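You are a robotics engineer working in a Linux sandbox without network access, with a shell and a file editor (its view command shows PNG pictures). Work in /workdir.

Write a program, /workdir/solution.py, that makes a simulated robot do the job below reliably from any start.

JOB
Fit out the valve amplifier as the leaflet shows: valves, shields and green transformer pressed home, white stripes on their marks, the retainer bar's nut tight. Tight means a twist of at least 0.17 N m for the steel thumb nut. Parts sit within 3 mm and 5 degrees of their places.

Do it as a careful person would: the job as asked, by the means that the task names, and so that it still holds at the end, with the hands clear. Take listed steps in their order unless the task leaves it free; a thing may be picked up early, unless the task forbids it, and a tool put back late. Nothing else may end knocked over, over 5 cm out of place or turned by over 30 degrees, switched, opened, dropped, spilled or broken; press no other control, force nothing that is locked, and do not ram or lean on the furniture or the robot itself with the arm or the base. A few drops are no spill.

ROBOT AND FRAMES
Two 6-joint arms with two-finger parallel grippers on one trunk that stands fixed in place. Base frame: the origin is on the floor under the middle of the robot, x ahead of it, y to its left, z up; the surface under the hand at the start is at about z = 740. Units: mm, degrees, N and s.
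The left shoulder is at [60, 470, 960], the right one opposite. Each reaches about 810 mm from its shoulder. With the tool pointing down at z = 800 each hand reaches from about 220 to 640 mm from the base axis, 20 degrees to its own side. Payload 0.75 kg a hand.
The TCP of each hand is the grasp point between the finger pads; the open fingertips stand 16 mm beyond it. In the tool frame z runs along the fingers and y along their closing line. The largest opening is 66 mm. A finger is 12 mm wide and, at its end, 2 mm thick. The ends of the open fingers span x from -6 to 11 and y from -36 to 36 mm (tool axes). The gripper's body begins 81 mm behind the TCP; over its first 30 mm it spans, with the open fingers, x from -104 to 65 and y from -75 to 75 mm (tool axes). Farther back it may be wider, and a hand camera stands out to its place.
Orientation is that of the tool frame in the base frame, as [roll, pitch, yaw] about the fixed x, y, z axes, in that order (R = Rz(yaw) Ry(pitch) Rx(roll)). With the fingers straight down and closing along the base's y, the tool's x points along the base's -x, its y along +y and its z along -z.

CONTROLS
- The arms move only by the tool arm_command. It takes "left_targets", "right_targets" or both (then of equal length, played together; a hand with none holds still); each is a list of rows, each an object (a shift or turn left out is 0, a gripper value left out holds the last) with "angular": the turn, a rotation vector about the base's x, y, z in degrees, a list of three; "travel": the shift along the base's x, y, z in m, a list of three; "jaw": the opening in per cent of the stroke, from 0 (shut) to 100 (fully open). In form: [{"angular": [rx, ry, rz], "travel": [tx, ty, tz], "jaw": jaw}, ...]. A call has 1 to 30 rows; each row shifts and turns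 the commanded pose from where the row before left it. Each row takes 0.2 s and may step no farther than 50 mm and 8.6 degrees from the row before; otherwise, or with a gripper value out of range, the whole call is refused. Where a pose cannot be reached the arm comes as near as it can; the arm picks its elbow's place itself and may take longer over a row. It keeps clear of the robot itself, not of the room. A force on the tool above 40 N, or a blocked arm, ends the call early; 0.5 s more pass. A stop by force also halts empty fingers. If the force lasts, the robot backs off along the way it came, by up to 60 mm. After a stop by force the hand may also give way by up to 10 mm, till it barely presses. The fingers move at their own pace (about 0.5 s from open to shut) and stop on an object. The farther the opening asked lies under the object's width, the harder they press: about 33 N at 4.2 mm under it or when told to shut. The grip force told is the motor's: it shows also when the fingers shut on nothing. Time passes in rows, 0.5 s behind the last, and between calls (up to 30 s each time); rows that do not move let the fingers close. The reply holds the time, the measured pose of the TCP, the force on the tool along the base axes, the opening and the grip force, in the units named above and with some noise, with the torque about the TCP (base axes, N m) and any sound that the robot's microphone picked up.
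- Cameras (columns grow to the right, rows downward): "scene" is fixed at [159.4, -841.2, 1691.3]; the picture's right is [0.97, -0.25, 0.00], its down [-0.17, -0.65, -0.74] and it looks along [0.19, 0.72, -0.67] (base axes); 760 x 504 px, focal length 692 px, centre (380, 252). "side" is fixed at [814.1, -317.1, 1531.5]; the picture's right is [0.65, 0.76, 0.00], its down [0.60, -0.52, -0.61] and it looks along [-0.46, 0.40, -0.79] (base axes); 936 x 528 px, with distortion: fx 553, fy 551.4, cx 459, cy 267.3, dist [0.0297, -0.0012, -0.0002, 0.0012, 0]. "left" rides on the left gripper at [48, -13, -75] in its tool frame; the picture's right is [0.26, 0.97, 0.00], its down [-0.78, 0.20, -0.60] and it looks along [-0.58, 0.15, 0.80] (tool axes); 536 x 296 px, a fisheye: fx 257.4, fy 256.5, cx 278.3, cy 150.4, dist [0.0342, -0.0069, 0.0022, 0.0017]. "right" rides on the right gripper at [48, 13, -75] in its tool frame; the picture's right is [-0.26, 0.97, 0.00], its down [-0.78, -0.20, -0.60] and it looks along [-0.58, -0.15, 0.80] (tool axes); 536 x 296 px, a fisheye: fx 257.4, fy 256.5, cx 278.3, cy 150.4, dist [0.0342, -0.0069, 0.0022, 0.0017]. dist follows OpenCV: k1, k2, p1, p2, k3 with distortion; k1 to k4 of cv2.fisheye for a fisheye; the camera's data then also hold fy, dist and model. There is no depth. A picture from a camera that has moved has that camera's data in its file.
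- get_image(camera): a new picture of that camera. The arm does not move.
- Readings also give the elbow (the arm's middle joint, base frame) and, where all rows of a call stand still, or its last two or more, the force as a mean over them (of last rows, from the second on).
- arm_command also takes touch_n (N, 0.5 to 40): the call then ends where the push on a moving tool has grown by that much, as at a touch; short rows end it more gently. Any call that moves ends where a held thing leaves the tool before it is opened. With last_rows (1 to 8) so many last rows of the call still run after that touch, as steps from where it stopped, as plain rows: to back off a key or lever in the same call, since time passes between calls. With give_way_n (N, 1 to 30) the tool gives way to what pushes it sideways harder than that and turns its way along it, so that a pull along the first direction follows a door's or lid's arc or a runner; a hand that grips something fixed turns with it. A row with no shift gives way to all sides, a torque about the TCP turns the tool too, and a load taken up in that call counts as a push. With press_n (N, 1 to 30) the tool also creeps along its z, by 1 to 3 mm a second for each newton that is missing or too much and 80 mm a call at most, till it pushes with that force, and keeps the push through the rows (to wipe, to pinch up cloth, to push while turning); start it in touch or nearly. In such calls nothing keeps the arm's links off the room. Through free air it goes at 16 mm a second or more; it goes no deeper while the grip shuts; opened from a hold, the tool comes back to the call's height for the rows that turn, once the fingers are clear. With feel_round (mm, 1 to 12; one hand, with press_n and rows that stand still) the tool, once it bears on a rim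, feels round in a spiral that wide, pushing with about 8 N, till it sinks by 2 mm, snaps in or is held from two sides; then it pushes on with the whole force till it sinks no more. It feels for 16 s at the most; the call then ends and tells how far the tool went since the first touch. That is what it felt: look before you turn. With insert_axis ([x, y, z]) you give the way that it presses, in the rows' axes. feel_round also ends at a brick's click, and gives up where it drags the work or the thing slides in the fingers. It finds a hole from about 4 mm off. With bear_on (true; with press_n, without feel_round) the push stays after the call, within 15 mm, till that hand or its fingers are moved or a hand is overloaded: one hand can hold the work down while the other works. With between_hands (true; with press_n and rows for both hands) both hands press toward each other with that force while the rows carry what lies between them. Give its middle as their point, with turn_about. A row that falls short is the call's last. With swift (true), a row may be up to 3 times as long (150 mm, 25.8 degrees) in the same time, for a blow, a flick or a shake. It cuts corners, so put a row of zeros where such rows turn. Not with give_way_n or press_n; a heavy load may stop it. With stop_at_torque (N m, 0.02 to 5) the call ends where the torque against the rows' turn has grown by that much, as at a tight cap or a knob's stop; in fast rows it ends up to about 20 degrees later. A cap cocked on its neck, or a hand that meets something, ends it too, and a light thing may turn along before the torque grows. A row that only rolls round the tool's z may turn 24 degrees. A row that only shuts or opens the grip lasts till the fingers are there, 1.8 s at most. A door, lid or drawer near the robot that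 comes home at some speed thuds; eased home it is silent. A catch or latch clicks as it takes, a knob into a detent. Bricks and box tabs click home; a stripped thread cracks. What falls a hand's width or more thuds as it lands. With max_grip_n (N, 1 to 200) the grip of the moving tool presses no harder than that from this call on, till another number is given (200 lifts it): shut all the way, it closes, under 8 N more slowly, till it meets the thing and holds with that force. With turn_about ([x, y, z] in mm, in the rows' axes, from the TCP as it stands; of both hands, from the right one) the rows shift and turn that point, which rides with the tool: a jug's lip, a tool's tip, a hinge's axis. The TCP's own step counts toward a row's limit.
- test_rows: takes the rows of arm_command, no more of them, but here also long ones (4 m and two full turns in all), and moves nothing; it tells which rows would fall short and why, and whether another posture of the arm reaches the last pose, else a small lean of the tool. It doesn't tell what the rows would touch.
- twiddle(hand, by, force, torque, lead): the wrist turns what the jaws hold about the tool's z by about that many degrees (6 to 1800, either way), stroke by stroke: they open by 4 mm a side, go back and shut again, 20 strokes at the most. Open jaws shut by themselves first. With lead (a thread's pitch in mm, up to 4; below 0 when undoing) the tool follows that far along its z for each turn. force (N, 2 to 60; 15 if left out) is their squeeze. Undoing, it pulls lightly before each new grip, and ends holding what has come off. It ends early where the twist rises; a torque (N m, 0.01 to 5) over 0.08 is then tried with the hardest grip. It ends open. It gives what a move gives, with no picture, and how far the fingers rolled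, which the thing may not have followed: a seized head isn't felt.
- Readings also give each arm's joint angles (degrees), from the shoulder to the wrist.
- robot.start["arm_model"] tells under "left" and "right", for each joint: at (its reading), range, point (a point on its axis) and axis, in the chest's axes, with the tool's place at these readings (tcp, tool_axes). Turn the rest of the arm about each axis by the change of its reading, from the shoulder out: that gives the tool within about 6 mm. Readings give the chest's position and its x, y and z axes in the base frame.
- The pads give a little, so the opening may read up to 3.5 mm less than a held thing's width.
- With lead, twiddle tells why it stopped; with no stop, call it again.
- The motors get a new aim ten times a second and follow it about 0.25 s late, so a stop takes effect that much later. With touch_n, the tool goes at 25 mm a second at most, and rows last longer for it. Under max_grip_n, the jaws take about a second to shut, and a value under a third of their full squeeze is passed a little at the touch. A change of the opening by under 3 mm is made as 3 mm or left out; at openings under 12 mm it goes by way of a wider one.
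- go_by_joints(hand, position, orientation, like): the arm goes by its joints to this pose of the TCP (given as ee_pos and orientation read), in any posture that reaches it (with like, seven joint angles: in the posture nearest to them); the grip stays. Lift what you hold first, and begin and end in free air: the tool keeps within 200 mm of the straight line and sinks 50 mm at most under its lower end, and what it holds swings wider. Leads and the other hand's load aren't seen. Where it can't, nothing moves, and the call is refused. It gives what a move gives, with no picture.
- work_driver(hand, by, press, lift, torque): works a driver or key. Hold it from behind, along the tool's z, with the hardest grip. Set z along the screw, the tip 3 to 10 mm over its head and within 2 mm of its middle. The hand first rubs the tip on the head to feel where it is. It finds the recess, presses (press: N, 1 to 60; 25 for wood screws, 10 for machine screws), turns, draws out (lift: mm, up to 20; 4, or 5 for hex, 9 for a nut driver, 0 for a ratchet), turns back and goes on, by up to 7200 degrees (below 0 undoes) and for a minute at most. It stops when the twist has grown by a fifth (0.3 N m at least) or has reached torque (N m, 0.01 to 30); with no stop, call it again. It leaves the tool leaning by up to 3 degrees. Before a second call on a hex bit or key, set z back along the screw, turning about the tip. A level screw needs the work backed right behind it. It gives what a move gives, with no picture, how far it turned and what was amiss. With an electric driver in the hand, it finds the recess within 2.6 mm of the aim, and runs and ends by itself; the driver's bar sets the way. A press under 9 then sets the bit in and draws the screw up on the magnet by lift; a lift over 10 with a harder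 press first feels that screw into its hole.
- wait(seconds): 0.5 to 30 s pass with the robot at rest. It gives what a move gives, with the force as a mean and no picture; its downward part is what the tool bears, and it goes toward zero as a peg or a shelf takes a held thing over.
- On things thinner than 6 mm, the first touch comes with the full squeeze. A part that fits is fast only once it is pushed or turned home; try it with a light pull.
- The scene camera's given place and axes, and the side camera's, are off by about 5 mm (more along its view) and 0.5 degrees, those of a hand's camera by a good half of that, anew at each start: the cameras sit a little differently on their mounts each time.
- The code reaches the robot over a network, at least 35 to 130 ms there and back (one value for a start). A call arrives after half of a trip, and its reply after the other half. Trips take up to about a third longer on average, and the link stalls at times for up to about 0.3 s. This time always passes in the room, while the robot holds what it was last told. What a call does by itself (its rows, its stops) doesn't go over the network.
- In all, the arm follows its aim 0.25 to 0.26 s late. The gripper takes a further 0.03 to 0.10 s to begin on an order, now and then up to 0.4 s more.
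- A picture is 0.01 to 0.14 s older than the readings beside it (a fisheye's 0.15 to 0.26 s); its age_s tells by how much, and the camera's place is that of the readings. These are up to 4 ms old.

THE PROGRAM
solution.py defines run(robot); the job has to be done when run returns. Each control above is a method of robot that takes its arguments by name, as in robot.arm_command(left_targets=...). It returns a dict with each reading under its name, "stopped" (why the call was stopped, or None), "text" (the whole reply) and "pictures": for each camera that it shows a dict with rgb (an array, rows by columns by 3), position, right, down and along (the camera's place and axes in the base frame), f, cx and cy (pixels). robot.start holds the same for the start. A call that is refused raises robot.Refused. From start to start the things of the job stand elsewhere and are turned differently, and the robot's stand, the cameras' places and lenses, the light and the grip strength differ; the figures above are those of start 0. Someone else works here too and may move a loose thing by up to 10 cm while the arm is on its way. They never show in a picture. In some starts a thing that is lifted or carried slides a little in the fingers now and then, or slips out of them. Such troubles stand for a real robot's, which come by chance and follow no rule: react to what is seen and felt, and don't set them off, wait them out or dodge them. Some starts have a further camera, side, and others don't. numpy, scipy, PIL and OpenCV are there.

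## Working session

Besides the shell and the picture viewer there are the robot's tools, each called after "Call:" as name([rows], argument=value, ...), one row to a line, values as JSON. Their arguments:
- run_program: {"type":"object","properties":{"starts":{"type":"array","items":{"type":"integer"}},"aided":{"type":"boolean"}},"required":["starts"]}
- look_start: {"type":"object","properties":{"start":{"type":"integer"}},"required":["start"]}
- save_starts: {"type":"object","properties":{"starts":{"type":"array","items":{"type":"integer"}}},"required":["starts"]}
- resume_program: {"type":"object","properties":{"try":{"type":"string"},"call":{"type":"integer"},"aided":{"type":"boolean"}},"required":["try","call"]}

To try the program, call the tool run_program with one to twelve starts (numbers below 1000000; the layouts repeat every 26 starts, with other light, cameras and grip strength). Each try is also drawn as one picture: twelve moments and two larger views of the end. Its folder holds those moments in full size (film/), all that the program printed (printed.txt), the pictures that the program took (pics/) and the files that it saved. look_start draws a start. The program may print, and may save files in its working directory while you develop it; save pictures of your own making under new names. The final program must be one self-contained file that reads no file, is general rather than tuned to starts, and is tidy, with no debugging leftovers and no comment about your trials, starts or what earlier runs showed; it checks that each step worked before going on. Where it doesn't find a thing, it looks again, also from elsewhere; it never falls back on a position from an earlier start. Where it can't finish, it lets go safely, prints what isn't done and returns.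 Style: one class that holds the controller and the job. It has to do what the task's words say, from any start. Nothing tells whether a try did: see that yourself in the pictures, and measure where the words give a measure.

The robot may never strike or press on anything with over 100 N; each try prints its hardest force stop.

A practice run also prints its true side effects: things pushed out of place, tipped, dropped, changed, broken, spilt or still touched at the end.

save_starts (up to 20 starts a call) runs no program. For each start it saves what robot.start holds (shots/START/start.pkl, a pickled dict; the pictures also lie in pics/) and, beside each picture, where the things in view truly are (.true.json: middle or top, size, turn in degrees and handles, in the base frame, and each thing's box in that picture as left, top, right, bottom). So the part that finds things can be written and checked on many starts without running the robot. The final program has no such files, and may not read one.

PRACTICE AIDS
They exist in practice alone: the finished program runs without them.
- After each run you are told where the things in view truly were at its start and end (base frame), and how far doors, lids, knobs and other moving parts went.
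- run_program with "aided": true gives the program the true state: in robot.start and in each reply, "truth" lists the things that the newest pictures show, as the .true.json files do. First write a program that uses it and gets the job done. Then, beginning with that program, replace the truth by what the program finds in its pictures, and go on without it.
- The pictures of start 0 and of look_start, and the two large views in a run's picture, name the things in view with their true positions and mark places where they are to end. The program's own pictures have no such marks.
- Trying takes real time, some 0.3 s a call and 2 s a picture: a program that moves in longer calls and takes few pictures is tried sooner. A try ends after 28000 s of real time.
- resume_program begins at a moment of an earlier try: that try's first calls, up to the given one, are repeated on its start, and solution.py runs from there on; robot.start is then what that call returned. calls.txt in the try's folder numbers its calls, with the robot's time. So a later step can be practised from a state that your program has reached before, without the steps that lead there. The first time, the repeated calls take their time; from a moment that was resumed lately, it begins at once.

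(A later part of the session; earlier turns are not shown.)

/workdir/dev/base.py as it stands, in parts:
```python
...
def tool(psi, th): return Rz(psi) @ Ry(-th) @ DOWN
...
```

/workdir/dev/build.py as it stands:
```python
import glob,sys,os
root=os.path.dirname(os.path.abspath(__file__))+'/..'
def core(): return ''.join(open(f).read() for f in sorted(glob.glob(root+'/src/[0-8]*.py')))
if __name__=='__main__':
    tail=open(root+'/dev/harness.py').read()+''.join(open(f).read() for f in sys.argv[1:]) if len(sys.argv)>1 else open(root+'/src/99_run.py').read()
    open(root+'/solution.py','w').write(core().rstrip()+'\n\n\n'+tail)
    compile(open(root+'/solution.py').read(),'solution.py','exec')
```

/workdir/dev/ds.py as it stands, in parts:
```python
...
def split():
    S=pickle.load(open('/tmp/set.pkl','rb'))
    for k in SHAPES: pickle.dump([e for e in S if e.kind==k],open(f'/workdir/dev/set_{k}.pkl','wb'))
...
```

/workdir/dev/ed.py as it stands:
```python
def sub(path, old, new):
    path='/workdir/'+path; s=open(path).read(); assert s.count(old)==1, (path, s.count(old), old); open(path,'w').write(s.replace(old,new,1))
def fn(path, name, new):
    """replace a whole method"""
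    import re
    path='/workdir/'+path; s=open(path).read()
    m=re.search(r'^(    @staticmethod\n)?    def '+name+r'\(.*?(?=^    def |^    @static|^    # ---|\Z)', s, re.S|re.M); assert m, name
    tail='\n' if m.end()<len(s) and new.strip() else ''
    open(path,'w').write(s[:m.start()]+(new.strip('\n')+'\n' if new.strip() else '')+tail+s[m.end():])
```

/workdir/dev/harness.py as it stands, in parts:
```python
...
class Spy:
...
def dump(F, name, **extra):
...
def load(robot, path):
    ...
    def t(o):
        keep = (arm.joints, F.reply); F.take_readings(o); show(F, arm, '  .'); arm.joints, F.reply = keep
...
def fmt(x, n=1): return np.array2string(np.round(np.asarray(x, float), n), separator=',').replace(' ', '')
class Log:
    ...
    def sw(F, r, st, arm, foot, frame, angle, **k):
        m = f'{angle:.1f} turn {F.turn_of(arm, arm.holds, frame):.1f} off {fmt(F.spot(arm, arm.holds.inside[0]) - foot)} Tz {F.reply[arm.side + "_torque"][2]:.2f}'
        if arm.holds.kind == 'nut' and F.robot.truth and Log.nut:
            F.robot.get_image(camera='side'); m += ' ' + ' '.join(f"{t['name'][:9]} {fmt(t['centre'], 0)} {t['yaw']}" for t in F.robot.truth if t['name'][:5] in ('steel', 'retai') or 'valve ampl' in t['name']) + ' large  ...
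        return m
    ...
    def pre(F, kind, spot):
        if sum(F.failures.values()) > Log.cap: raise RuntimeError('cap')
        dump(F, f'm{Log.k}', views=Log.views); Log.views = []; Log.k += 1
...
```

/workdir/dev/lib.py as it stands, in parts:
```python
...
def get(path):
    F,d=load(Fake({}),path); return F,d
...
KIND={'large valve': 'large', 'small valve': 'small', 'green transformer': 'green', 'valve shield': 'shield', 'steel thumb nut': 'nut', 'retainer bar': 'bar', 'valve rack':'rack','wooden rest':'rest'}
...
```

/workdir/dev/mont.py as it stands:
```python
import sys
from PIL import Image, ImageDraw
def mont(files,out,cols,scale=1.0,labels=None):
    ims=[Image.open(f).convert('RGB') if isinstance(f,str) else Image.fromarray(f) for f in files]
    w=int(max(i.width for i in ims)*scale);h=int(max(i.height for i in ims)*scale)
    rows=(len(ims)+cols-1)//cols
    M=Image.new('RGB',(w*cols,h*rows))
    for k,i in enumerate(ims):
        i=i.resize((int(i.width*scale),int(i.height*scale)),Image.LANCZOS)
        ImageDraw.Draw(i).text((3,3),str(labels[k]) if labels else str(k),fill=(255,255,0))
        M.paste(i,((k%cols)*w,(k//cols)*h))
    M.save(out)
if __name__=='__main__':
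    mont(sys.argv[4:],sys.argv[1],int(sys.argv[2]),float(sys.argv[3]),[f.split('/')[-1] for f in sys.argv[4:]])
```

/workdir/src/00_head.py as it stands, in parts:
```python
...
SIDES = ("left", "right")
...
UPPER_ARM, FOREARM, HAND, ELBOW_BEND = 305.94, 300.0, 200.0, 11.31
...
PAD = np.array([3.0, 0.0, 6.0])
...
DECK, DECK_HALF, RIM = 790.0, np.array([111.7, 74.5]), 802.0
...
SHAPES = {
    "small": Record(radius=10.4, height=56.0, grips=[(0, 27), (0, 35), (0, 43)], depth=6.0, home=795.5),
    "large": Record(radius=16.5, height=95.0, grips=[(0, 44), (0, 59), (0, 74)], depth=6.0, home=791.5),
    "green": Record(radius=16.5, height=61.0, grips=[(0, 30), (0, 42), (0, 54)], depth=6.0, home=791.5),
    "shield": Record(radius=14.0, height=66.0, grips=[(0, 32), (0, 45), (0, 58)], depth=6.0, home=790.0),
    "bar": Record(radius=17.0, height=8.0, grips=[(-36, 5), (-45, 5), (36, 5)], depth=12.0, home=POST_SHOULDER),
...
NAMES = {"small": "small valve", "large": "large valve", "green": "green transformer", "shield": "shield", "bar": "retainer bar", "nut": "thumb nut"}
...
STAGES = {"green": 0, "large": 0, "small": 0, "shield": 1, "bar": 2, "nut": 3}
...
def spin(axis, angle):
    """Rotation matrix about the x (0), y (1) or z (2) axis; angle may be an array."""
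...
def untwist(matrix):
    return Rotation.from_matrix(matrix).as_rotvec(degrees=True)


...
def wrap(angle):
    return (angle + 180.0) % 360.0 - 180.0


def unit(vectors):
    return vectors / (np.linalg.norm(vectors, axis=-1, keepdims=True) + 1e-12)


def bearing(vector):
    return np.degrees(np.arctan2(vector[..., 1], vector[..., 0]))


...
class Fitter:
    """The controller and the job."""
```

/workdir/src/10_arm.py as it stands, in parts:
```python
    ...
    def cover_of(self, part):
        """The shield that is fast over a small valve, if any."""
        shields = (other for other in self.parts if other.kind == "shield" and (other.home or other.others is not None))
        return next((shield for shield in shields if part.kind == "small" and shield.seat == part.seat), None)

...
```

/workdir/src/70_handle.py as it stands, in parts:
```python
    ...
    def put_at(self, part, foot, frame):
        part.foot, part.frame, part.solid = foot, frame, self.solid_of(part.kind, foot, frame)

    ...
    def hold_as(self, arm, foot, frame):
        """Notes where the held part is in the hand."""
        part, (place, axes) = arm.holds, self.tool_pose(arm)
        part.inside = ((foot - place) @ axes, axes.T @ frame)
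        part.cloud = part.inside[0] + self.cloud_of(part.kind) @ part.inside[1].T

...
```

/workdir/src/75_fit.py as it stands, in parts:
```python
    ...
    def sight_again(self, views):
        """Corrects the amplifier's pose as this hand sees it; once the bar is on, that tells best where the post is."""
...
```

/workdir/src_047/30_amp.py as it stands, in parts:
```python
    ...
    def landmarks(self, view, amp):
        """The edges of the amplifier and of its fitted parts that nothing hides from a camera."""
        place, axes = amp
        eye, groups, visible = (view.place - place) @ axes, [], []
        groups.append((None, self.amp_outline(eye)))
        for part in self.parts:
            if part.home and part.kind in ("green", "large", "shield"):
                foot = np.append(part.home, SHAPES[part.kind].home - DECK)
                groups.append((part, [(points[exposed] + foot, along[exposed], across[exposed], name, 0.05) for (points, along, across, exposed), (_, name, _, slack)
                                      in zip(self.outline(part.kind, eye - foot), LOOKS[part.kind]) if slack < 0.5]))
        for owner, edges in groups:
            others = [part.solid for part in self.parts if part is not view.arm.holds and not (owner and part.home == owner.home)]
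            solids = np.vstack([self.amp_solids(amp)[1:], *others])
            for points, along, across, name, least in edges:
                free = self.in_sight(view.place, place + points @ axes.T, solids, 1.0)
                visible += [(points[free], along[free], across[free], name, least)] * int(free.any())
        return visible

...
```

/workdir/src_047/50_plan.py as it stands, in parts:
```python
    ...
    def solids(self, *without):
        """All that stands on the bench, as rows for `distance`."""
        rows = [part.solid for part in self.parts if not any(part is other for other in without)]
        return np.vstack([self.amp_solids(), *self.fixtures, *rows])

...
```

```bash
cd /workdir/dev; export PYTHONPATH=$PYTHONPATH:.; cat > mkpick.py <<'EOF'
from lib import *
import re
out=[]
for run in sorted(glob.glob('/workdir/runs/04[78]_start*')):
    ms=sorted(glob.glob(run+'/m*.pkl'),key=lambda p:int(re.findall(r'm(\d+)\.pkl',p)[0])); prev=None
    for p in ms:
        F,d=get(p); V=d['views']
        imgs=[e for e in d['log'] if e[1]=='get_image' and e[2]['camera'] in SIDES]
        if prev is not None and V and len(imgs)==len(V):
            for v,e in zip(V,imgs): v.truth=e[3].get('truth')
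            am=[v for v in V if getattr(v,'amp',None) is not None and v.held and v.gap<2*SHAPES[v.held[0]].radius+1]
            if am:
                kind=am[0].held[0]; pre=[v for v in V if v.held and v.held[0]==kind and v.gap>2*SHAPES[kind].radius+4 and v.tag<am[0].tag][-2:]
                hand=[v for v in V if v.held and v.held[0]==kind and v.gap<2*SHAPES[kind].radius+1 and v.tag<=am[min(1,len(am)-1)].tag]
                if len(pre)==2:
                    part=min((q for q in prev.parts if q.kind==kind),key=lambda q:np.linalg.norm(q.foot-pre[0].held[1]))
                    v=am[min(1,len(am)-1)]; T=v.truth; foot,frame=v.held[1:]; c=foot+frame[:,2]*SHAPES[kind].height/2
                    a=[t for t in T if t['name']=='valve amplifier']; q=sorted([t for t in T if NAMES[kind].split()[0] in t['name']],key=lambda t:np.linalg.norm(t['centre']-c))
                    if a and q:
                        a,q=a[0],q[0]; tr=spin(2,-a['yaw'])@(np.array(q['centre'])-[*a['centre'][:2],DECK])+(0,1,0); ct=v.amp[0]+v.amp[1]@tr
                        out.append(Record(name=run.split('/')[-1]+'/'+os.path.basename(p)[:-4],kind=kind,part=part,solids=prev.solids(part),pre=pre,hand=hand,line=am[:2],centre=(ct-v.tool[0])@v.tool[1],tilt=q['tilt'],
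                            amp=F.amp,parts=prev.parts,atrue=a,others=[t for t in T if t['name'] in KIND]))
        prev=F
print(len(out),{k:sum(e.kind==k for e in out) for k in SHAPES})
for k in SHAPES: pickle.dump([e for e in out if e.kind==k],open(f'/tmp/pick_{k}.pkl','wb'))
EOF
time python3 mkpick.py; ls -la /tmp/pick_*
```

```text
130 {'small': 42, 'large': 28, 'green': 12, 'shield': 31, 'bar': 9, 'nut': 8}
-rw-r--r-- 1 agent agent  30711497 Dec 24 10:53 /tmp/pick_bar.pkl
-rw-r--r-- 1 agent agent  42274994 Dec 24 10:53 /tmp/pick_green.pkl
-rw-r--r-- 1 agent agent  95312201 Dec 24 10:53 /tmp/pick_large.pkl
-rw-r--r-- 1 agent agent  27309755 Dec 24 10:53 /tmp/pick_nut.pkl
-rw-r--r-- 1 agent agent  99941232 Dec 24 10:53 /tmp/pick_shield.pkl
-rw-r--r-- 1 agent agent 126110559 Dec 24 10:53 /tmp/pick_small.pkl
real	0m52.858s
user	0m48.824s
sys	0m2.870s
```

```bash
cd /workdir/dev; export PYTHONPATH=$PYTHONPATH:.; cat > t37.py <<'EOF'
from lib import *
F=Fitter.__new__(Fitter); F.outlines={}; F.middle=0
kind=sys.argv[1]
S=pickle.load(open(f'/tmp/pick_{kind}.pkl','rb')); H=SHAPES[kind].height
rows=[]
for e in S:
    v=e.line[-1]; foot,frame=v.held[1:]; ct=v.tool[0]+v.tool[1]@e.centre
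    basis=np.column_stack([np.cross(v.tool[1][:,1],frame[:,2]),v.tool[1][:,1],frame[:,2]]); pad=v.tool[0]+v.tool[1]@PAD
    lean=np.degrees(np.arccos(-v.tool[1][:,2]@frame[:,2]))*np.sign(v.tool[1][:,2]@basis[:,0])
    r=[(ct-foot-frame[:,2]*H/2)@basis]; sw=[]
    ins=((foot-v.tool[0])@v.tool[1],v.tool[1].T@frame)
    for w in e.hand[-3:]:
        f0,fr0=w.tool[0]+w.tool[1]@ins[0],w.tool[1]@ins[1]; b=w.tool[1]@v.tool[1].T@basis; pad=w.tool[0]+w.tool[1]@PAD
        fit=F.fit([w],kind,f0,fr0,(10,1.5,10,1.5,0.3,.01),(6,4,3,2),(pad-f0)@fr0,None,b)
        c=w.tool[0]+w.tool[1]@e.centre
        r.append((c-fit.foot-fit.frame[:,2]*H/2)@b); sw.append(fit.change[6:]); w.layers={}
    # true offset of axis from pad
    off=(ct-v.tool[0]-v.tool[1]@PAD)@basis
    print(e.name,'lean %3.0f'%lean,'tilt',e.tilt,'est',fmt(r[0]),'free',*[fmt(x[[0,2]]) for x in r[1:]],'swell',fmt(sw[-1][:3],2),'off',fmt(off[[0,2]]),'share %.2f'%fit.share)
    rows.append([r[0][0],*[x[0] for x in r[-2:]]])
rows=np.array(rows); print(np.median(rows,0),np.median(np.abs(rows-np.median(rows,0)),0)*1.48,rows.std(0))
EOF
python3 t37.py small
```

```text
047_start27/m1 lean  39 tilt 2 est [-0.7,-1.,-1.7] free [-1.8,-0.5] [-2.,-0.8] [-1.,-1.3] swell [-0.22,-0.14,-0.19] off [-0.8,-8.3] share 0.70
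047_start27/m2 lean  10 tilt 1 est [-0.3,-0.,-1.3] free [0.2,-0.2] [-0.5,-0.8] [-0.6,-0.5] swell [0.2,-0.01,0.29] off [-0.5,-6.4] share 0.80
047_start27/m7 lean  40 tilt 1 est [-0.5,0.8,22.2] free [-8.5,25.4] [0.3,23.1] [-11.7,28.9] swell [-0.04,-0.15,0.24] off [-0.4,8.4] share 0.58
047_start29/m6 lean  40 tilt 2 est [0.9,-0.4,-1.2] free [-2.8,0.8] [-2.7,1.2] [-3.1,1.] swell [-0.03,0.09,0.06] off [0.6,-16.] share 0.71
047_start29/m7 lean  15 tilt 0 est [0.2,-0.8,-1.3] free [0.2,-1.9] [-0.7,-0.4] [-0.1,-1.3] swell [0.02,-0.07,0.25] off [-0.,-1.9] share 0.70
047_start29/m8 lean  25 tilt 1 est [-1.6,-0.6,0.1] free [-1.3,-0.6] [-2.4,1.8] [-2.6,1.] swell [0.23,0.23,0.15] off [-1.8,-13.3] share 0.72
047_start30/m1 lean  15 tilt 1 est [0.7,-1.3,-2.1] free [-0.3,0.9] [-1.4,0.5] [-1.7,0.4] swell [0.36,0.15,-0.33] off [0.8,-13.8] share 0.76
047_start30/m3 lean  50 tilt 0 est [0.8,-1.4,-1.9] free [0.5,-1.8] [-3.8,-0.8] [-1.7,-1.1] swell [-0.33,0.01,0.27] off [1.5,-15.3] share 0.78
047_start30/m7 lean  60 tilt 2 est [-0.2,-0.,0.] free [0.7,1.] [0.6,-2.3] [-1.8,-0.5] swell [-0.37,0.02,0.06] off [5.5,-14.2] share 0.84
047_start31/m3 lean  40 tilt 1 est [-2.4,-0.6,-1.] free [-2.,-0.9] [-8.3,2.1] [-2.2,-0.3] swell [-0.14,0.07,0.39] off [-2.4,-15.3] share 0.81
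047_start31/m4 lean  18 tilt 4 est [-0.7,0.3,7.] free [1.8,6.2] [-6.6,10.1] [-1.4,8.2] swell [-0.02,0.09,0.17] off [-5.2,5.2] share 0.52
047_start31/m5 lean  15 tilt 1 est [-3.6,0.8,0.6] free [-3.3,0.5] [-1.6,1.] [-0.3,-0.2] swell [0.24,0.03,0.15] off [-3.8,-14.4] share 0.82
047_start35/m1 lean  39 tilt 1 est [-2.5,-0.4,-0.5] free [-1.5,-0.7] [-8.9,1.4] [-2.1,-0.4] swell [-0.28,0.21,0.19] off [-2.4,-8.3] share 0.79
047_start35/m6 lean  30 tilt 1 est [0.3,0.2,-2.] free [-3.2,0.4] [-2.,0.6] [-0.3,-0.7] swell [0.13,0.12,0.24] off [0.1,-16.7] share 0.75
047_start35/m7 lean  40 tilt 1 est [-3.3,-0.1,0.9] free [-3.2,1.2] [-1.4,0.4] [-9.8,3.6] swell [-0.05,0.13,0.31] off [-2.4,-11.9] share 0.64
047_start36/m11 lean  25 tilt 1 est [-0.1,-0.9,-2.2] free [-0.4,-1.3] [-0.7,-1.4] [-1.,-1.] swell [-0.04,0.1,0.33] off [0.,-8.8] share 0.77
047_start36/m12 lean  20 tilt 0 est [-0.7,-0.4,-0.9] free [-2.9,-0.4] [-0.9,-0.4] [1.1,-2.] swell [0.21,-0.19,0.22] off [-1.1,-17.8] share 0.83
047_start36/m13 lean  10 tilt 1 est [1.4,-0.6,-0.7] free [0.2,-0.2] [0.3,-0.3] [0.6,-0.9] swell [0.2,-0.09,0.17] off [0.9,1.3] share 0.58
047_start37/m7 lean  45 tilt 1 est [-0.3,-0.4,-0.8] free [-0.7,-0.3] [-6.6,1.2] [-7.4,1.8] swell [-0.28,-0.33,0.27] off [-0.1,-14.5] share 0.72
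047_start37/m8 lean  15 tilt 1 est [-0.9,-0.3,0.8] free [-0.7,0.4] [-0.3,-0.6] [0.7,-1.2] swell [0.16,-0.03,0.32] off [-1.4,-14.4] share 0.81
047_start37/m9 lean  14 tilt 1 est [-1.6,0.5,1.2] free [-2.1,0.1] [-1.1,0.2] [-0.9,0.2] swell [0.29,0.13,0.32] off [-1.1,-16.9] share 0.83
047_start38/m3 lean  20 tilt 1 est [-1.6,0.4,0.2] free [-1.5,0.1] [0.2,-0.8] [-1.9,1.1] swell [0.21,0.21,0.22] off [-1.7,-13.7] share 0.77
047_start38/m4 lean  39 tilt 0 est [0.7,0.2,-0.7] free [4.9,-2.7] [-3.2,0.7] [-0.6,-0.2] swell [-0.17,-0.22,0.24] off [-0.9,-17.9] share 0.80
047_start38/m5 lean  15 tilt 1 est [-0.5,-0.5,-0.2] free [-1.6,-0.3] [-0.9,0.7] [-0.8,0.7] swell [0.36,-0.02,0.04] off [-0.1,-15.5] share 0.85
047_start40/m5 lean  20 tilt 2 est [8.5,1.,-0.5] free [7.1,-0.8] [9.2,-3.9] [8.7,-3.3] swell [-0.12,0.05,0.38] off [7.9,-14.4] share 0.57
047_start40/m8 lean  13 tilt 3 est [4.4,0.2,-4.4] free [1.3,-2.4] [1.4,-3.] [3.6,-2.8] swell [-0.16,-0.18,0.09] off [6.9,0.7] share 0.76
047_start40/m11 lean  15 tilt 0 est [-0.6,-1.3,1.6] free [-0.8,0.1] [-0.1,0.4] [-0.1,-0.1] swell [0.26,-0.01,0.3] off [-1.1,-15.] share 0.83
047_start40/m13 lean -55 tilt 177 est [2.2,2.3,3.7] free [1.9,3.8] [7.5,12.1] [7.2,11.1] swell [-0.09,-0.31,-0.05] off [-2.,0.8] share 0.67
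048_start42/m5 lean  35 tilt 0 est [-2.1,0.4,1.4] free [-2.9,1.1] [-3.9,1.6] [-3.,1.8] swell [0.05,0.35,-0.27] off [-2.,-14.5] share 0.71
048_start42/m8 lean  25 tilt 0 est [-0.9,0.4,1.] free [-4.4,2.8] [-2.2,2.4] [-2.6,2.] swell [0.42,0.08,-0.05] off [-0.3,-4.7] share 0.72
048_start42/m10 lean  20 tilt 0 est [-1.3,0.,0.5] free [-1.6,0.7] [-0.1,-1.] [-0.4,-0.5] swell [0.39,0.06,0.28] off [-1.6,-14.3] share 0.82
048_start42/m15 lean  30 tilt 0 est [-0.6,0.9,-0.4] free [-0.9,-0.1] [-1.4,0.2] [-1.5,0.2] swell [0.03,0.17,-0.05] off [-0.5,-13.5] share 0.72
048_start43/m3 lean  15 tilt 0 est [-1.,-1.2,0.8] free [-0.9,-1.8] [-1.,0.6] [-0.9,0.7] swell [0.32,0.14,0.25] off [-2.6,-13.9] share 0.82
048_start43/m5 lean  10 tilt 0 est [-1.2,0.2,-0.6] free [-1.7,-0.2] [-1.3,-0.7] [-1.3,-0.5] swell [0.28,0.05,0.18] off [-1.,-13.2] share 0.85
048_start43/m6 lean  44 tilt 1 est [-1.2,-0.8,-0.2] free [-1.4,-0.4] [-4.7,0.6] [-1.,-0.2] swell [-0.25,0.02,0.31] off [-0.9,-15.9] share 0.80
048_start45/m4 lean  15 tilt 0 est [-0.8,-0.4,0.4] free [0.7,-0.6] [-0.9,-0.3] [0.4,-1.] swell [0.15,-0.09,0.18] off [-0.4,-14.2] share 0.76
048_start45/m5 lean  10 tilt 0 est [-1.6,0.4,-0.4] free [-3.1,0.7] [-1.4,0.3] [-2.,0.2] swell [0.18,0.19,-0.28] off [-2.6,1.3] share 0.73
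048_start45/m6 lean  15 tilt 1 est [-1.1,-0.6,-0.5] free [-1.6,0.1] [-1.5,-0.3] [-0.7,-0.9] swell [0.22,0.05,-0.09] off [-0.6,1.4] share 0.65
048_start46/m1 lean  40 tilt 1 est [6.8,-0.4,-2.7] free [4.5,-1.9] [2.9,-1.4] [-2.1,0.3] swell [-0.24,-0.06,0.3] off [6.1,-16.] share 0.80
048_start46/m4 lean  15 tilt 0 est [-0.2,0.5,-0.5] free [0.1,-0.9] [-0.3,-1.5] [0.3,-1.1] swell [0.19,-0.1,0.2] off [0.3,-16.3] share 0.77
048_start46/m8 lean  15 tilt 1 est [-1.2,-0.3,-0.2] free [-1.,-0.4] [-0.9,-0.6] [-2.3,0.7] swell [0.09,0.2,0.28] off [-0.6,-6.6] share 0.79
048_start46/m11 lean  15 tilt 1 est [-1.8,0.3,-0.2] free [-3.8,1.3] [-2.3,-0.2] [-1.,-0.9] swell [0.22,0.11,-0.36] off [-2.1,-0.5] share 0.76
[-0.7  -1.21 -0.98] [1.12 1.5  1.33] [2.25 3.2  3.28]
```

```bash
cd /workdir/dev; export PYTHONPATH=$PYTHONPATH:.; cat > t38.py <<'EOF'
from lib import *
F=Fitter.__new__(Fitter); F.outlines={}; F.middle=0
kind=sys.argv[1]
S=pickle.load(open(f'/tmp/pick_{kind}.pkl','rb')); H=SHAPES[kind].height
rows=[]
for e in S:
    v=e.line[-1]; foot,frame=v.held[1:]; ct=v.tool[0]+v.tool[1]@e.centre
    basis=np.column_stack([np.cross(v.tool[1][:,1],frame[:,2]),v.tool[1][:,1],frame[:,2]])
    err=(ct-foot-frame[:,2]*H/2)@basis
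    a,b=e.pre; c=b.held[1]+b.held[2][:,2]*H*.6
    ra,rb=c-a.place,c-b.place; el=lambda r:np.degrees(np.arcsin(-unit(r)[2]))
    B=spin(2,bearing(b.tool[1][:,1])-90)
    st=np.linalg.norm(b.tool[0]-b.tool[1][:,2]*HAND-b.arm.shoulder)
    print(e.name.ljust(16),'err',fmt(err).ljust(18),'az %4.0f el %3.0f %3.0f d %3.0f %3.0f'%(wrap(bearing(ra)-bearing(rb)),el(ra),el(rb),np.linalg.norm(ra),np.linalg.norm(rb)),'st %.0f'%st,'moves',fmt((a.held[1]-e.part.foot)@B),fmt((b.held[1]-a.held[1])@B),'z %.1f'%b.held[1][2],'lies' if b.held[2][2,2]<.7 else '')
EOF
python3 t38.py small; python3 t38.py large
```

```text
047_start27/m1   err [-0.7,-1.,-1.7]    az   -1 el  47  23 d 131  87 st 573 moves [1.8,0.4,-0.5] [-2.,-0.1,2.] z 742.0 
047_start27/m2   err [-0.3,-0.,-1.3]    az    2 el  64  51 d 128  88 st 493 moves [0.2,0.7,-0.8] [-0.7,-0.1,1.3] z 741.3 
047_start27/m7   err [-0.5,0.8,22.2]    az    7 el  50  28 d 130  92 st 573 moves [-3.1,7.,-3.] [-0.3,-0.2,0.] z 740.0 
047_start29/m6   err [0.9,-0.4,-1.2]    az   -2 el  35  27 d 140  97 st 563 moves [-4.7,0.,-0.7] [0.7,0.1,0.7] z 740.7 
047_start29/m7   err [0.2,-0.8,-1.3]    az   -1 el  61  44 d 127  88 st 472 moves [-3.4,-2.2,1.] [-0.3,-0.2,0.5] z 740.5 
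047_start29/m8   err [-1.6,-0.6,0.1]    az   -1 el  49  41 d 135  94 st 590 moves [3.9,0.6,-3.] [-2.5,-0.1,2.7] z 754.7 
047_start30/m1   err [0.7,-1.3,-2.1]    az   -1 el  60  47 d 128  97 st 531 moves [0.3,-0.2,-0.9] [-0.7,-0.1,1.1] z 741.1 
047_start30/m3   err [0.8,-1.4,-1.9]    az    2 el  34  15 d 145  97 st 589 moves [1.6,-0.,-0.8] [-2.3,0.5,1.5] z 741.5 
047_start30/m7   err [-0.2,-0.,0.]      az  -25 el  82  81 d 124  99 st 403 moves [-4.,0.2,2.9] [0.9,0.6,1.6] z 752.0 lies
047_start31/m3   err [-2.4,-0.6,-1.]    az   -2 el  47  26 d 135  94 st 505 moves [0.8,0.2,-1.1] [-0.5,-0.2,0.4] z 740.4 
047_start31/m4   err [-0.7,0.3,7.]      az    0 el  51  37 d 136  87 st 387 moves [2.1,0.4,-3.] [0.6,-0.3,-0.5] z 751.5 
047_start31/m5   err [-3.6,0.8,0.6]     az   -1 el  61  52 d 127  96 st 355 moves [-0.5,-0.1,-0.2] [0.,0.5,-0.7] z 739.3 
047_start35/m1   err [-2.5,-0.4,-0.5]   az    2 el  33  21 d 145  96 st 568 moves [2.9,0.,-1.] [-1.,-0.2,1.4] z 741.4 
047_start35/m6   err [0.3,0.2,-2.]      az    2 el  43  34 d 134 103 st 339 moves [-2.,0.,-0.7] [0.1,0.1,-0.1] z 739.9 
047_start35/m7   err [-3.3,-0.1,0.9]    az    0 el  47  28 d 132  93 st 571 moves [0.7,0.7,0.7] [0.6,0.2,-0.7] z 739.3 
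047_start36/m11  err [-0.1,-0.9,-2.2]   az   -3 el  51  36 d 127  97 st 423 moves [0.4,-2.9,1.2] [-0.5,0.1,0.8] z 740.7 
047_start36/m12  err [-0.7,-0.4,-0.9]   az   -1 el  54  45 d 129 104 st 370 moves [0.1,-2.5,0.2] [-0.3,0.7,1.] z 741.0 
047_start36/m13  err [1.4,-0.6,-0.7]    az   -3 el  62  46 d 141  93 st 513 moves [-1.4,-3.,-0.4] [-0.6,0.5,1.1] z 741.1 
047_start37/m7   err [-0.3,-0.4,-0.8]   az    1 el  43  20 d 134  95 st 575 moves [0.8,-0.,-1.3] [-1.4,0.2,1.3] z 741.3 
047_start37/m8   err [-0.9,-0.3,0.8]    az   -1 el  59  51 d 129 103 st 567 moves [-0.7,0.6,0.2] [0.3,0.1,-0.1] z 739.9 
047_start37/m9   err [-1.6,0.5,1.2]     az    1 el  58  51 d 132 102 st 362 moves [0.9,0.1,-1.2] [0.2,-0.1,-0.2] z 739.8 
047_start38/m3   err [-1.6,0.4,0.2]     az   -0 el  55  44 d 130 101 st 523 moves [1.,-0.4,-1.1] [0.4,0.1,-0.8] z 739.2 
047_start38/m4   err [0.7,0.2,-0.7]     az   -1 el  34  23 d 141  93 st 576 moves [4.1,0.2,-1.9] [-3.2,-0.4,2.1] z 742.1 
047_start38/m5   err [-0.5,-0.5,-0.2]   az    1 el  60  48 d 126  97 st 450 moves [-0.1,-0.3,-0.9] [-0.9,-0.3,1.7] z 741.7 
047_start40/m5   err [8.5,1.,-0.5]      az    5 el  56  42 d 124 102 st 478 moves [-106.,-154.7,-7.4] [0.,0.,0.] z 740.0 
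047_start40/m8   err [4.4,0.2,-4.4]     az    1 el  62  42 d 127  90 st 538 moves [-7.3,1.3,-0.6] [-0.6,-0.3,1.3] z 741.3 
047_start40/m11  err [-0.6,-1.3,1.6]    az   -1 el  59  50 d 135 104 st 556 moves [2.2,-0.4,-3.] [0.3,0.3,-0.9] z 739.1 
047_start40/m13  err [2.2,2.3,3.7]      az  -10 el  43  28 d 113  94 st 403 moves [1.4,7.,-1.8] [-0.3,0.1,-0.] z 749.5 lies
048_start42/m5   err [-2.1,0.4,1.4]     az   -0 el  42  31 d 136 100 st 561 moves [0.9,-0.2,-0.3] [0.4,-0.2,0.3] z 740.2 
048_start42/m8   err [-0.9,0.4,1.]      az   -1 el  48  37 d 137  96 st 570 moves [-0.5,-0.5,-1.2] [0.3,-0.1,-0.2] z 739.8 
048_start42/m10  err [-1.3,0.,0.5]      az   -1 el  55  45 d 130 102 st 541 moves [1.7,-0.4,-0.4] [-0.8,-0.3,0.6] z 740.6 
048_start42/m15  err [-0.6,0.9,-0.4]    az   -2 el  43  36 d 138 100 st 552 moves [3.1,-1.2,0.9] [-1.2,0.,1.4] z 741.4 
048_start43/m3   err [-1.,-1.2,0.8]     az   -2 el  61  50 d 130  98 st 550 moves [2.2,-0.3,0.1] [1.2,0.4,-2.4] z 737.5 
048_start43/m5   err [-1.2,0.2,-0.6]    az   -0 el  63  55 d 127  96 st 568 moves [2.1,0.2,0.1] [0.3,0.3,-0.] z 740.0 
048_start43/m6   err [-1.2,-0.8,-0.2]   az   -3 el  40  23 d 142  91 st 574 moves [1.5,0.2,-2.1] [-0.8,-0.2,1.1] z 741.1 
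048_start45/m4   err [-0.8,-0.4,0.4]    az   -1 el  58  48 d 132 102 st 358 moves [-0.6,-0.6,-1.4] [0.,0.2,-0.7] z 739.4 
048_start45/m5   err [-1.6,0.4,-0.4]    az   -3 el  63  48 d 136  92 st 430 moves [0.2,-0.7,-0.7] [0.2,-0.4,-0.4] z 739.6 
048_start45/m6   err [-1.1,-0.6,-0.5]   az   -3 el  59  43 d 130  90 st 555 moves [1.4,0.1,-0.4] [-0.2,-0.,0.1] z 740.1 
048_start46/m1   err [6.8,-0.4,-2.7]    az    2 el  35  25 d 137  97 st 566 moves [-5.3,0.7,0.] [-1.3,0.3,0.9] z 741.0 
048_start46/m4   err [-0.2,0.5,-0.5]    az    0 el  60  49 d 127 101 st 333 moves [-1.7,0.2,-1.7] [0.,0.4,-0.1] z 739.9 
048_start46/m8   err [-1.2,-0.3,-0.2]   az    0 el  63  46 d 132  97 st 436 moves [-7.5,-1.7,-3.] [0.5,0.3,-1.3] z 738.7 
048_start46/m11  err [-1.8,0.3,-0.2]    az   -1 el  60  43 d 135  89 st 489 moves [1.1,1.2,-3.] [0.5,-0.,-0.8] z 739.2 
047_start27/m14  err [0.2,-0.2,0.5]     az    4 el  73  48 d 147  90 st 553 moves [-6.3,-3.5,-0.7] [0.,0.6,-0.9] z 739.1 
047_start29/m2   err [-1.3,0.2,-1.5]    az   -8 el  37   7 d 161  86 st 391 moves [0.3,-0.7,0.5] [-2.1,0.8,2.] z 742.0 
047_start29/m9   err [0.9,0.9,-2.]      az   -1 el  50  41 d 157  94 st 374 moves [-0.9,1.1,-0.2] [1.,-0.2,-0.4] z 739.6 
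047_start30/m10  err [0.1,0.6,-2.3]     az   -3 el  50  48 d 155 105 st 565 moves [0.9,-0.2,0.3] [-0.3,0.1,0.3] z 740.3 
047_start30/m11  err [2.6,0.7,-2.6]     az    1 el  55  29 d 154  98 st 562 moves [-1.2,0.7,0.2] [-0.,-0.2,0.4] z 740.4 
047_start31/m6   err [-0.6,0.2,0.5]     az    4 el  59  48 d 147  92 st 495 moves [-1.,-0.4,-0.3] [1.3,0.9,0.3] z 740.2 
047_start31/m7   err [-1.7,-0.1,-0.5]   az   -3 el  51  43 d 166  96 st 572 moves [4.4,1.3,-3.3] [-1.9,-0.4,2.2] z 742.3 
047_start35/m2   err [0.7,-0.4,-1.7]    az    2 el  48  17 d 161  91 st 569 moves [1.3,0.6,-0.5] [-0.5,-0.4,0.8] z 740.8 
047_start35/m9   err [-0.6,1.2,-1.4]    az   -4 el  58  47 d 145  89 st 360 moves [1.7,-1.7,-1.2] [-0.8,-0.3,1.1] z 741.2 
047_start36/m2   err [-0.4,-1.5,-0.1]   az   -6 el  38   7 d 171  94 st 531 moves [0.9,-0.8,-0.1] [-0.9,0.5,0.7] z 740.8 
047_start36/m5   err [-0.9,-1.,-0.5]    az    2 el  33   2 d 182  94 st 558 moves [3.2,-2.5,-0.9] [-0.5,0.2,0.8] z 740.8 
047_start36/m17  err [0.6,-0.8,-0.5]    az    2 el  46  10 d 160  98 st 295 moves [0.7,-2.5,-0.4] [-0.2,0.1,0.] z 739.8 
047_start37/m2   err [-0.6,-0.9,-0.6]   az    0 el  42  30 d 171 100 st 541 moves [0.2,0.9,-1.] [-0.8,-0.,0.7] z 740.6 
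047_start37/m5   err [-0.1,0.,-0.6]     az   -1 el  42  30 d 164 101 st 410 moves [-1.1,0.5,-0.3] [-0.3,-0.6,1.5] z 741.3 
047_start37/m10  err [1.3,1.3,-2.3]     az   -3 el  51  42 d 165  96 st 516 moves [3.5,1.9,-1.9] [0.1,-0.1,0.] z 739.9 
047_start37/m13  err [-0.1,0.8,-1.]     az   -4 el  50  43 d 152  94 st 463 moves [0.8,-0.9,0.4] [-0.7,-0.1,1.3] z 741.3 
047_start38/m1   err [0.6,0.2,-0.7]     az    2 el  46  10 d 154  89 st 564 moves [-0.9,0.7,0.3] [-0.1,0.1,0.1] z 752.1 
047_start38/m8   err [1.3,1.8,-2.6]     az   -3 el  50  41 d 158  95 st 426 moves [2.4,0.7,-1.6] [0.3,0.1,-0.3] z 739.5 
047_start40/m1   err [0.4,0.9,-1.6]     az   -7 el  43  10 d 158  92 st 557 moves [-0.7,1.4,0.2] [-0.8,0.2,0.9] z 740.8 
047_start40/m3   err [-1.3,1.1,-1.6]    az   -1 el  48  25 d 163  97 st 568 moves [0.3,-0.,-1.7] [1.5,0.4,0.5] z 740.4 
048_start42/m3   err [0.1,-0.1,-0.5]    az    5 el  30  -0 d 186  88 st 547 moves [2.,-1.1,0.5] [-2.2,0.5,0.3] z 740.2 
048_start42/m11  err [1.3,-0.1,-1.]     az   13 el  54  32 d 154  97 st 563 moves [-0.3,0.9,-0.2] [-0.8,-0.2,1.2] z 741.2 
048_start43/m1   err [1.9,-1.2,-1.6]    az   -5 el  62  49 d 151 101 st 565 moves [0.,-0.2,-0.3] [0.,-0.,0.3] z 740.3 
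048_start43/m8   err [0.2,-0.3,-1.1]    az    2 el  46  12 d 152  90 st 418 moves [-1.4,-1.8,0.2] [0.1,0.,-0.1] z 751.8 
048_start45/m2   err [-1.8,0.5,0.2]     az    2 el  56  38 d 154 104 st 537 moves [0.1,-0.1,0.] [-0.3,-0.2,0.8] z 740.8 
048_start45/m8   err [-0.9,0.4,0.4]     az    2 el  56  46 d 148  98 st 414 moves [-0.2,-0.1,0.2] [0.3,-0.,-0.3] z 751.6 
048_start46/m5   err [0.8,0.3,-0.9]     az    3 el  42  13 d 166  90 st 572 moves [0.2,1.,0.4] [-0.7,0.5,0.3] z 740.1 
048_start46/m12  err [0.6,0.9,-0.8]     az    0 el  58  52 d 156 107 st 528 moves [1.,-0.2,0.9] [0.9,0.3,-1.1] z 738.8 
```

```bash
cd /workdir/dev; export PYTHONPATH=$PYTHONPATH:.; python3 - <<'EOF'
from ed import *
sub('src/30_amp.py','''            if part.home and part.kind in ("green", "large", "shield"):''','''            if part.home and STAGES[part.kind] < 2 and not self.cover_of(part):''')
EOF
cat > t39.py <<'EOF'
from lib import *
F=Fitter.__new__(Fitter); F.outlines={}; F.middle=0; F.lost=[]
kind=sys.argv[1]
S=pickle.load(open(f'/tmp/pick_{kind}.pkl','rb')); H=SHAPES[kind].height
rows=[]
def prep(e,v):
    arm=v.arm; arm.holds=e.part; arm.joints=v.joints; F.hold_as(arm,*v.held[1:]); F.put_at(e.part,*v.held[1:])
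def err(e,v,amp):
    foot,frame=v.held[1:]; c=foot+frame[:,2]*H/2; a=e.atrue
    q=sorted([t for t in v.truth if NAMES[kind].split()[0] in t['name']],key=lambda t:np.linalg.norm(t['centre']-c))[0]
    tr=spin(2,-a['yaw'])@(np.array(q['centre'])-[*a['centre'][:2],DECK])+(0,1,0); es=(c-amp[0])@amp[1]
    return (amp[1]@(tr-es))@spin(2,bearing(v.tool[1][:,1])-90)
sa=Fitter.sight_amp
def g(*a,**k): r=Log.sight=sa(*a,**k); return r
Fitter.sight_amp=g
for e in S:
    F.parts=e.parts; F.amp=e.amp; a,b=e.line[0],e.line[-1]; arm=a.arm; arm.amp=e.amp
    try:
        prep(e,a); F.sight_again([a]); n1=Log.sight; e1=err(e,a,arm.amp); prep(e,b); F.sight_again([a,b]); n2=Log.sight
    except Trouble as t: print(e.name,t,Log.sight.share,Log.sight.count); continue
    e0,e2=err(e,b,b.amp),err(e,b,arm.amp); rows.append([*e0,*e2])
    print(e.name.ljust(16),'old',fmt(e0).ljust(18),'new',fmt(e2).ljust(18),'first',fmt(e1).ljust(18),'n %d %.2f %d %.2f'%(n1.count,n1.share,n2.count,n2.share),'off',fmt(arm.amp[0]-e.amp[0]),fmt(untwist(arm.amp[1]@e.amp[1].T)))
    a.layers={}; b.layers={}
rows=np.array(rows); print(rows.mean(0),rows.std(0))
EOF
python3 t39.py shield
```

```text
047_start29/m10  old [0.4,0.1,0.3]      new [0.4,0.4,1.4]      first [0.3,0.1,2.3]      n 216 0.70 333 0.68 off [-0.2,0.6,1.5] [0.3,0.4,-0.1]
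047_start29/m11  old [0.2,-0.3,0.6]     new [-0.2,0.1,0.9]     first [0.3,-0.2,1.9]     n 127 0.69 225 0.70 off [0.2,0.7,0.9] [0.3,0.1,-0.]
047_start29/m12  old [-0.1,0.1,1.]      new [0.,0.5,1.4]       first [0.6,0.5,3.1]      n 91 0.72 130 0.65 off [-0.1,0.5,1.2] [-0.1,0.3,-0.]
047_start30/m12  old [1.1,-0.1,-2.3]    new [2.3,-1.3,-0.8]    first [1.4,-1.5,-1.6]    n 239 0.67 473 0.66 off [0.1,-0.3,0.6] [0.2,0.3,0.1]
047_start30/m13  old [-1.1,-1.2,-0.2]   new [0.3,-1.1,0.8]     first [-0.2,-0.6,1.6]    n 123 0.66 205 0.62 off [-0.1,-0.1,0.2] [0.2,0.5,-0.1]
047_start30/m14  old [0.8,-0.6,0.5]     new [1.1,0.2,1.3]      first [1.5,-0.8,2.7]     n 157 0.69 250 0.64 off [0.2,0.7,1.1] [0.5,0.3,-0.2]
047_start31/m8   old [-4.1,-0.,1.3]     new [-3.9,-0.5,0.9]    first [-3.,-1.3,1.]      n 88 0.67 113 0.64 off [0.,-0.2,0.1] [0.5,0.5,0.5]
047_start31/m11  old [-0.1,-1.,0.2]     new [0.6,-0.7,0.1]     first [0.5,-1.8,0.3]     n 90 0.65 115 0.65 off [-0.4,0.2,0.5] [0.2,0.7,0.4]
047_start31/m12  old [0.3,1.,1.1]       new [0.9,-0.5,1.8]     first [1.5,-0.6,1.7]     n 101 0.61 163 0.53 off [-0.5,-1.3,1.] [-0.3,0.4,0.3]
047_start31/m13  old [-0.5,0.3,0.3]     new [-1.2,0.5,0.5]     first [0.,-0.,0.8]       n 103 0.74 167 0.69 off [-0.3,-0.5,0.2] [0.1,-0.,-0.1]
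047_start35/m10  old [-0.1,0.5,1.8]     new [0.,1.5,2.2]       first [-0.1,1.4,3.1]     n 235 0.74 366 0.70 off [-0.1,0.5,1.] [0.1,0.5,0.]
047_start35/m11  old [0.8,0.3,0.6]      new [1.,0.9,1.1]       first [1.,0.5,2.1]       n 135 0.77 229 0.76 off [-0.5,0.8,1.] [0.5,0.4,-0.1]
047_start35/m12  old [0.,0.6,2.2]       new [-0.5,0.8,2.8]     first [-0.4,-0.,5.2]     n 98 0.72 139 0.65 off [-0.9,1.4,1.9] [0.2,0.2,0.]
047_start37/m15  old [1.3,0.6,0.9]      new [0.6,0.3,0.6]      first [1.1,0.1,2.2]      n 167 0.60 310 0.64 off [-1.5,-1.3,1.] [-0.2,0.2,0.3]
047_start37/m16  old [1.4,-1.,0.5]      new [1.5,-0.2,1.6]     first [1.6,0.7,3.]       n 119 0.64 210 0.65 off [-0.9,-1.2,1.] [0.3,0.4,0.2]
047_start37/m17  old [-1.4,-0.5,-1.]    new [-0.7,-1.,-0.8]    first [0.5,0.5,0.5]      n 97 0.69 152 0.63 off [-0.4,-1.4,-0.3] [-0.2,-0.3,0.1]
047_start38/m9   old [0.4,0.6,1.4]      new [-0.1,0.1,0.5]     first [0.1,0.6,1.5]      n 210 0.68 378 0.67 off [0.1,0.4,0.1] [-0.2,0.1,-0.1]
047_start38/m10  old [0.2,0.3,0.9]      new [0.5,0.8,2.4]      first [-0.1,0.6,3.2]     n 144 0.72 220 0.64 off [-0.6,1.3,1.5] [0.4,0.4,-0.1]
047_start38/m11  old [0.3,-0.9,0.4]     new [0.4,-0.2,1.1]     first [0.4,0.5,4.1]      n 113 0.73 174 0.70 off [-0.4,1.1,0.8] [0.1,0.2,-0.1]
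048_start42/m19  old [3.4,0.8,-1.2]     new [2.3,1.8,-0.3]     first [1.9,1.2,1.5]      n 57 0.77 61 0.82 off [-1.1,0.4,1.8] [-0.7,0.7,-0.4]
048_start43/m9   old [-0.8,-0.6,0.5]    new [0.1,-1.,1.]       first [-0.1,-0.5,2.3]    n 146 0.73 241 0.70 off [0.2,0.3,0.4] [0.3,0.,-0.]
048_start43/m10  old [0.7,-0.1,-1.6]    new [0.2,-1.6,4.1]     first [0.7,-0.3,4.7]     n 73 0.70 102 0.67 off [1.,-1.3,4.6] [0.6,0.1,1.2]
048_start43/m12  old [1.,-0.2,-1.]      new [1.2,0.8,1.6]      first [-2.,-1.2,7.2]     n 55 0.71 82 0.59 off [-1.,1.,2.6] [-0.4,0.7,-0.7]
048_start45/m9   old [-0.9,-0.2,-0.3]   new [-0.2,-1.,0.8]     first [0.5,-0.2,1.7]     n 222 0.67 407 0.65 off [0.,-0.5,0.2] [0.2,0.2,0.2]
048_start45/m10  old [-0.2,-0.3,0.1]    new [-0.,0.5,0.9]      first [0.4,0.7,3.]       n 140 0.69 208 0.65 off [0.4,1.1,0.9] [0.4,0.1,0.]
048_start45/m11  old [1.,0.6,0.3]       new [1.1,1.,0.8]       first [0.8,0.2,3.1]      n 147 0.70 257 0.69 off [0.1,0.7,1.2] [0.4,0.4,-0.1]
048_start45/m14  old [-0.9,0.2,1.9]     new [-0.3,0.1,2.6]     first [-0.8,-0.2,4.2]    n 156 0.72 266 0.67 off [0.1,0.8,1.3] [0.6,0.3,-0.]
048_start46/m13  old [-1.1,0.9,0.2]     new [-0.5,0.4,2.]      first [0.3,0.,2.4]       n 208 0.62 347 0.60 off [-0.4,0.7,0.8] [0.4,0.3,-0.1]
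048_start46/m14  old [-1.,0.9,2.]       new [-1.,0.1,2.]       first [-1.,0.2,2.5]      n 131 0.61 224 0.59 off [0.1,1.1,1.5] [0.1,0.1,-0.1]
048_start46/m15  old [-0.5,0.4,-1.5]    new [0.8,1.,1.]        first [1.9,1.5,1.1]      n 83 0.65 130 0.59 off [-0.,1.,1.2] [0.3,-0.1,-0.]
048_start46/m18  old [-0.4,-1.,0.7]     new [0.7,0.4,1.9]      first [-0.3,-0.2,3.1]    n 99 0.54 164 0.55 off [0.6,1.4,1.5] [0.3,0.1,0.3]
[0.01 0.01 0.35 0.24 0.11 1.24] [1.22 0.62 1.06 1.1  0.82 1.01]
```

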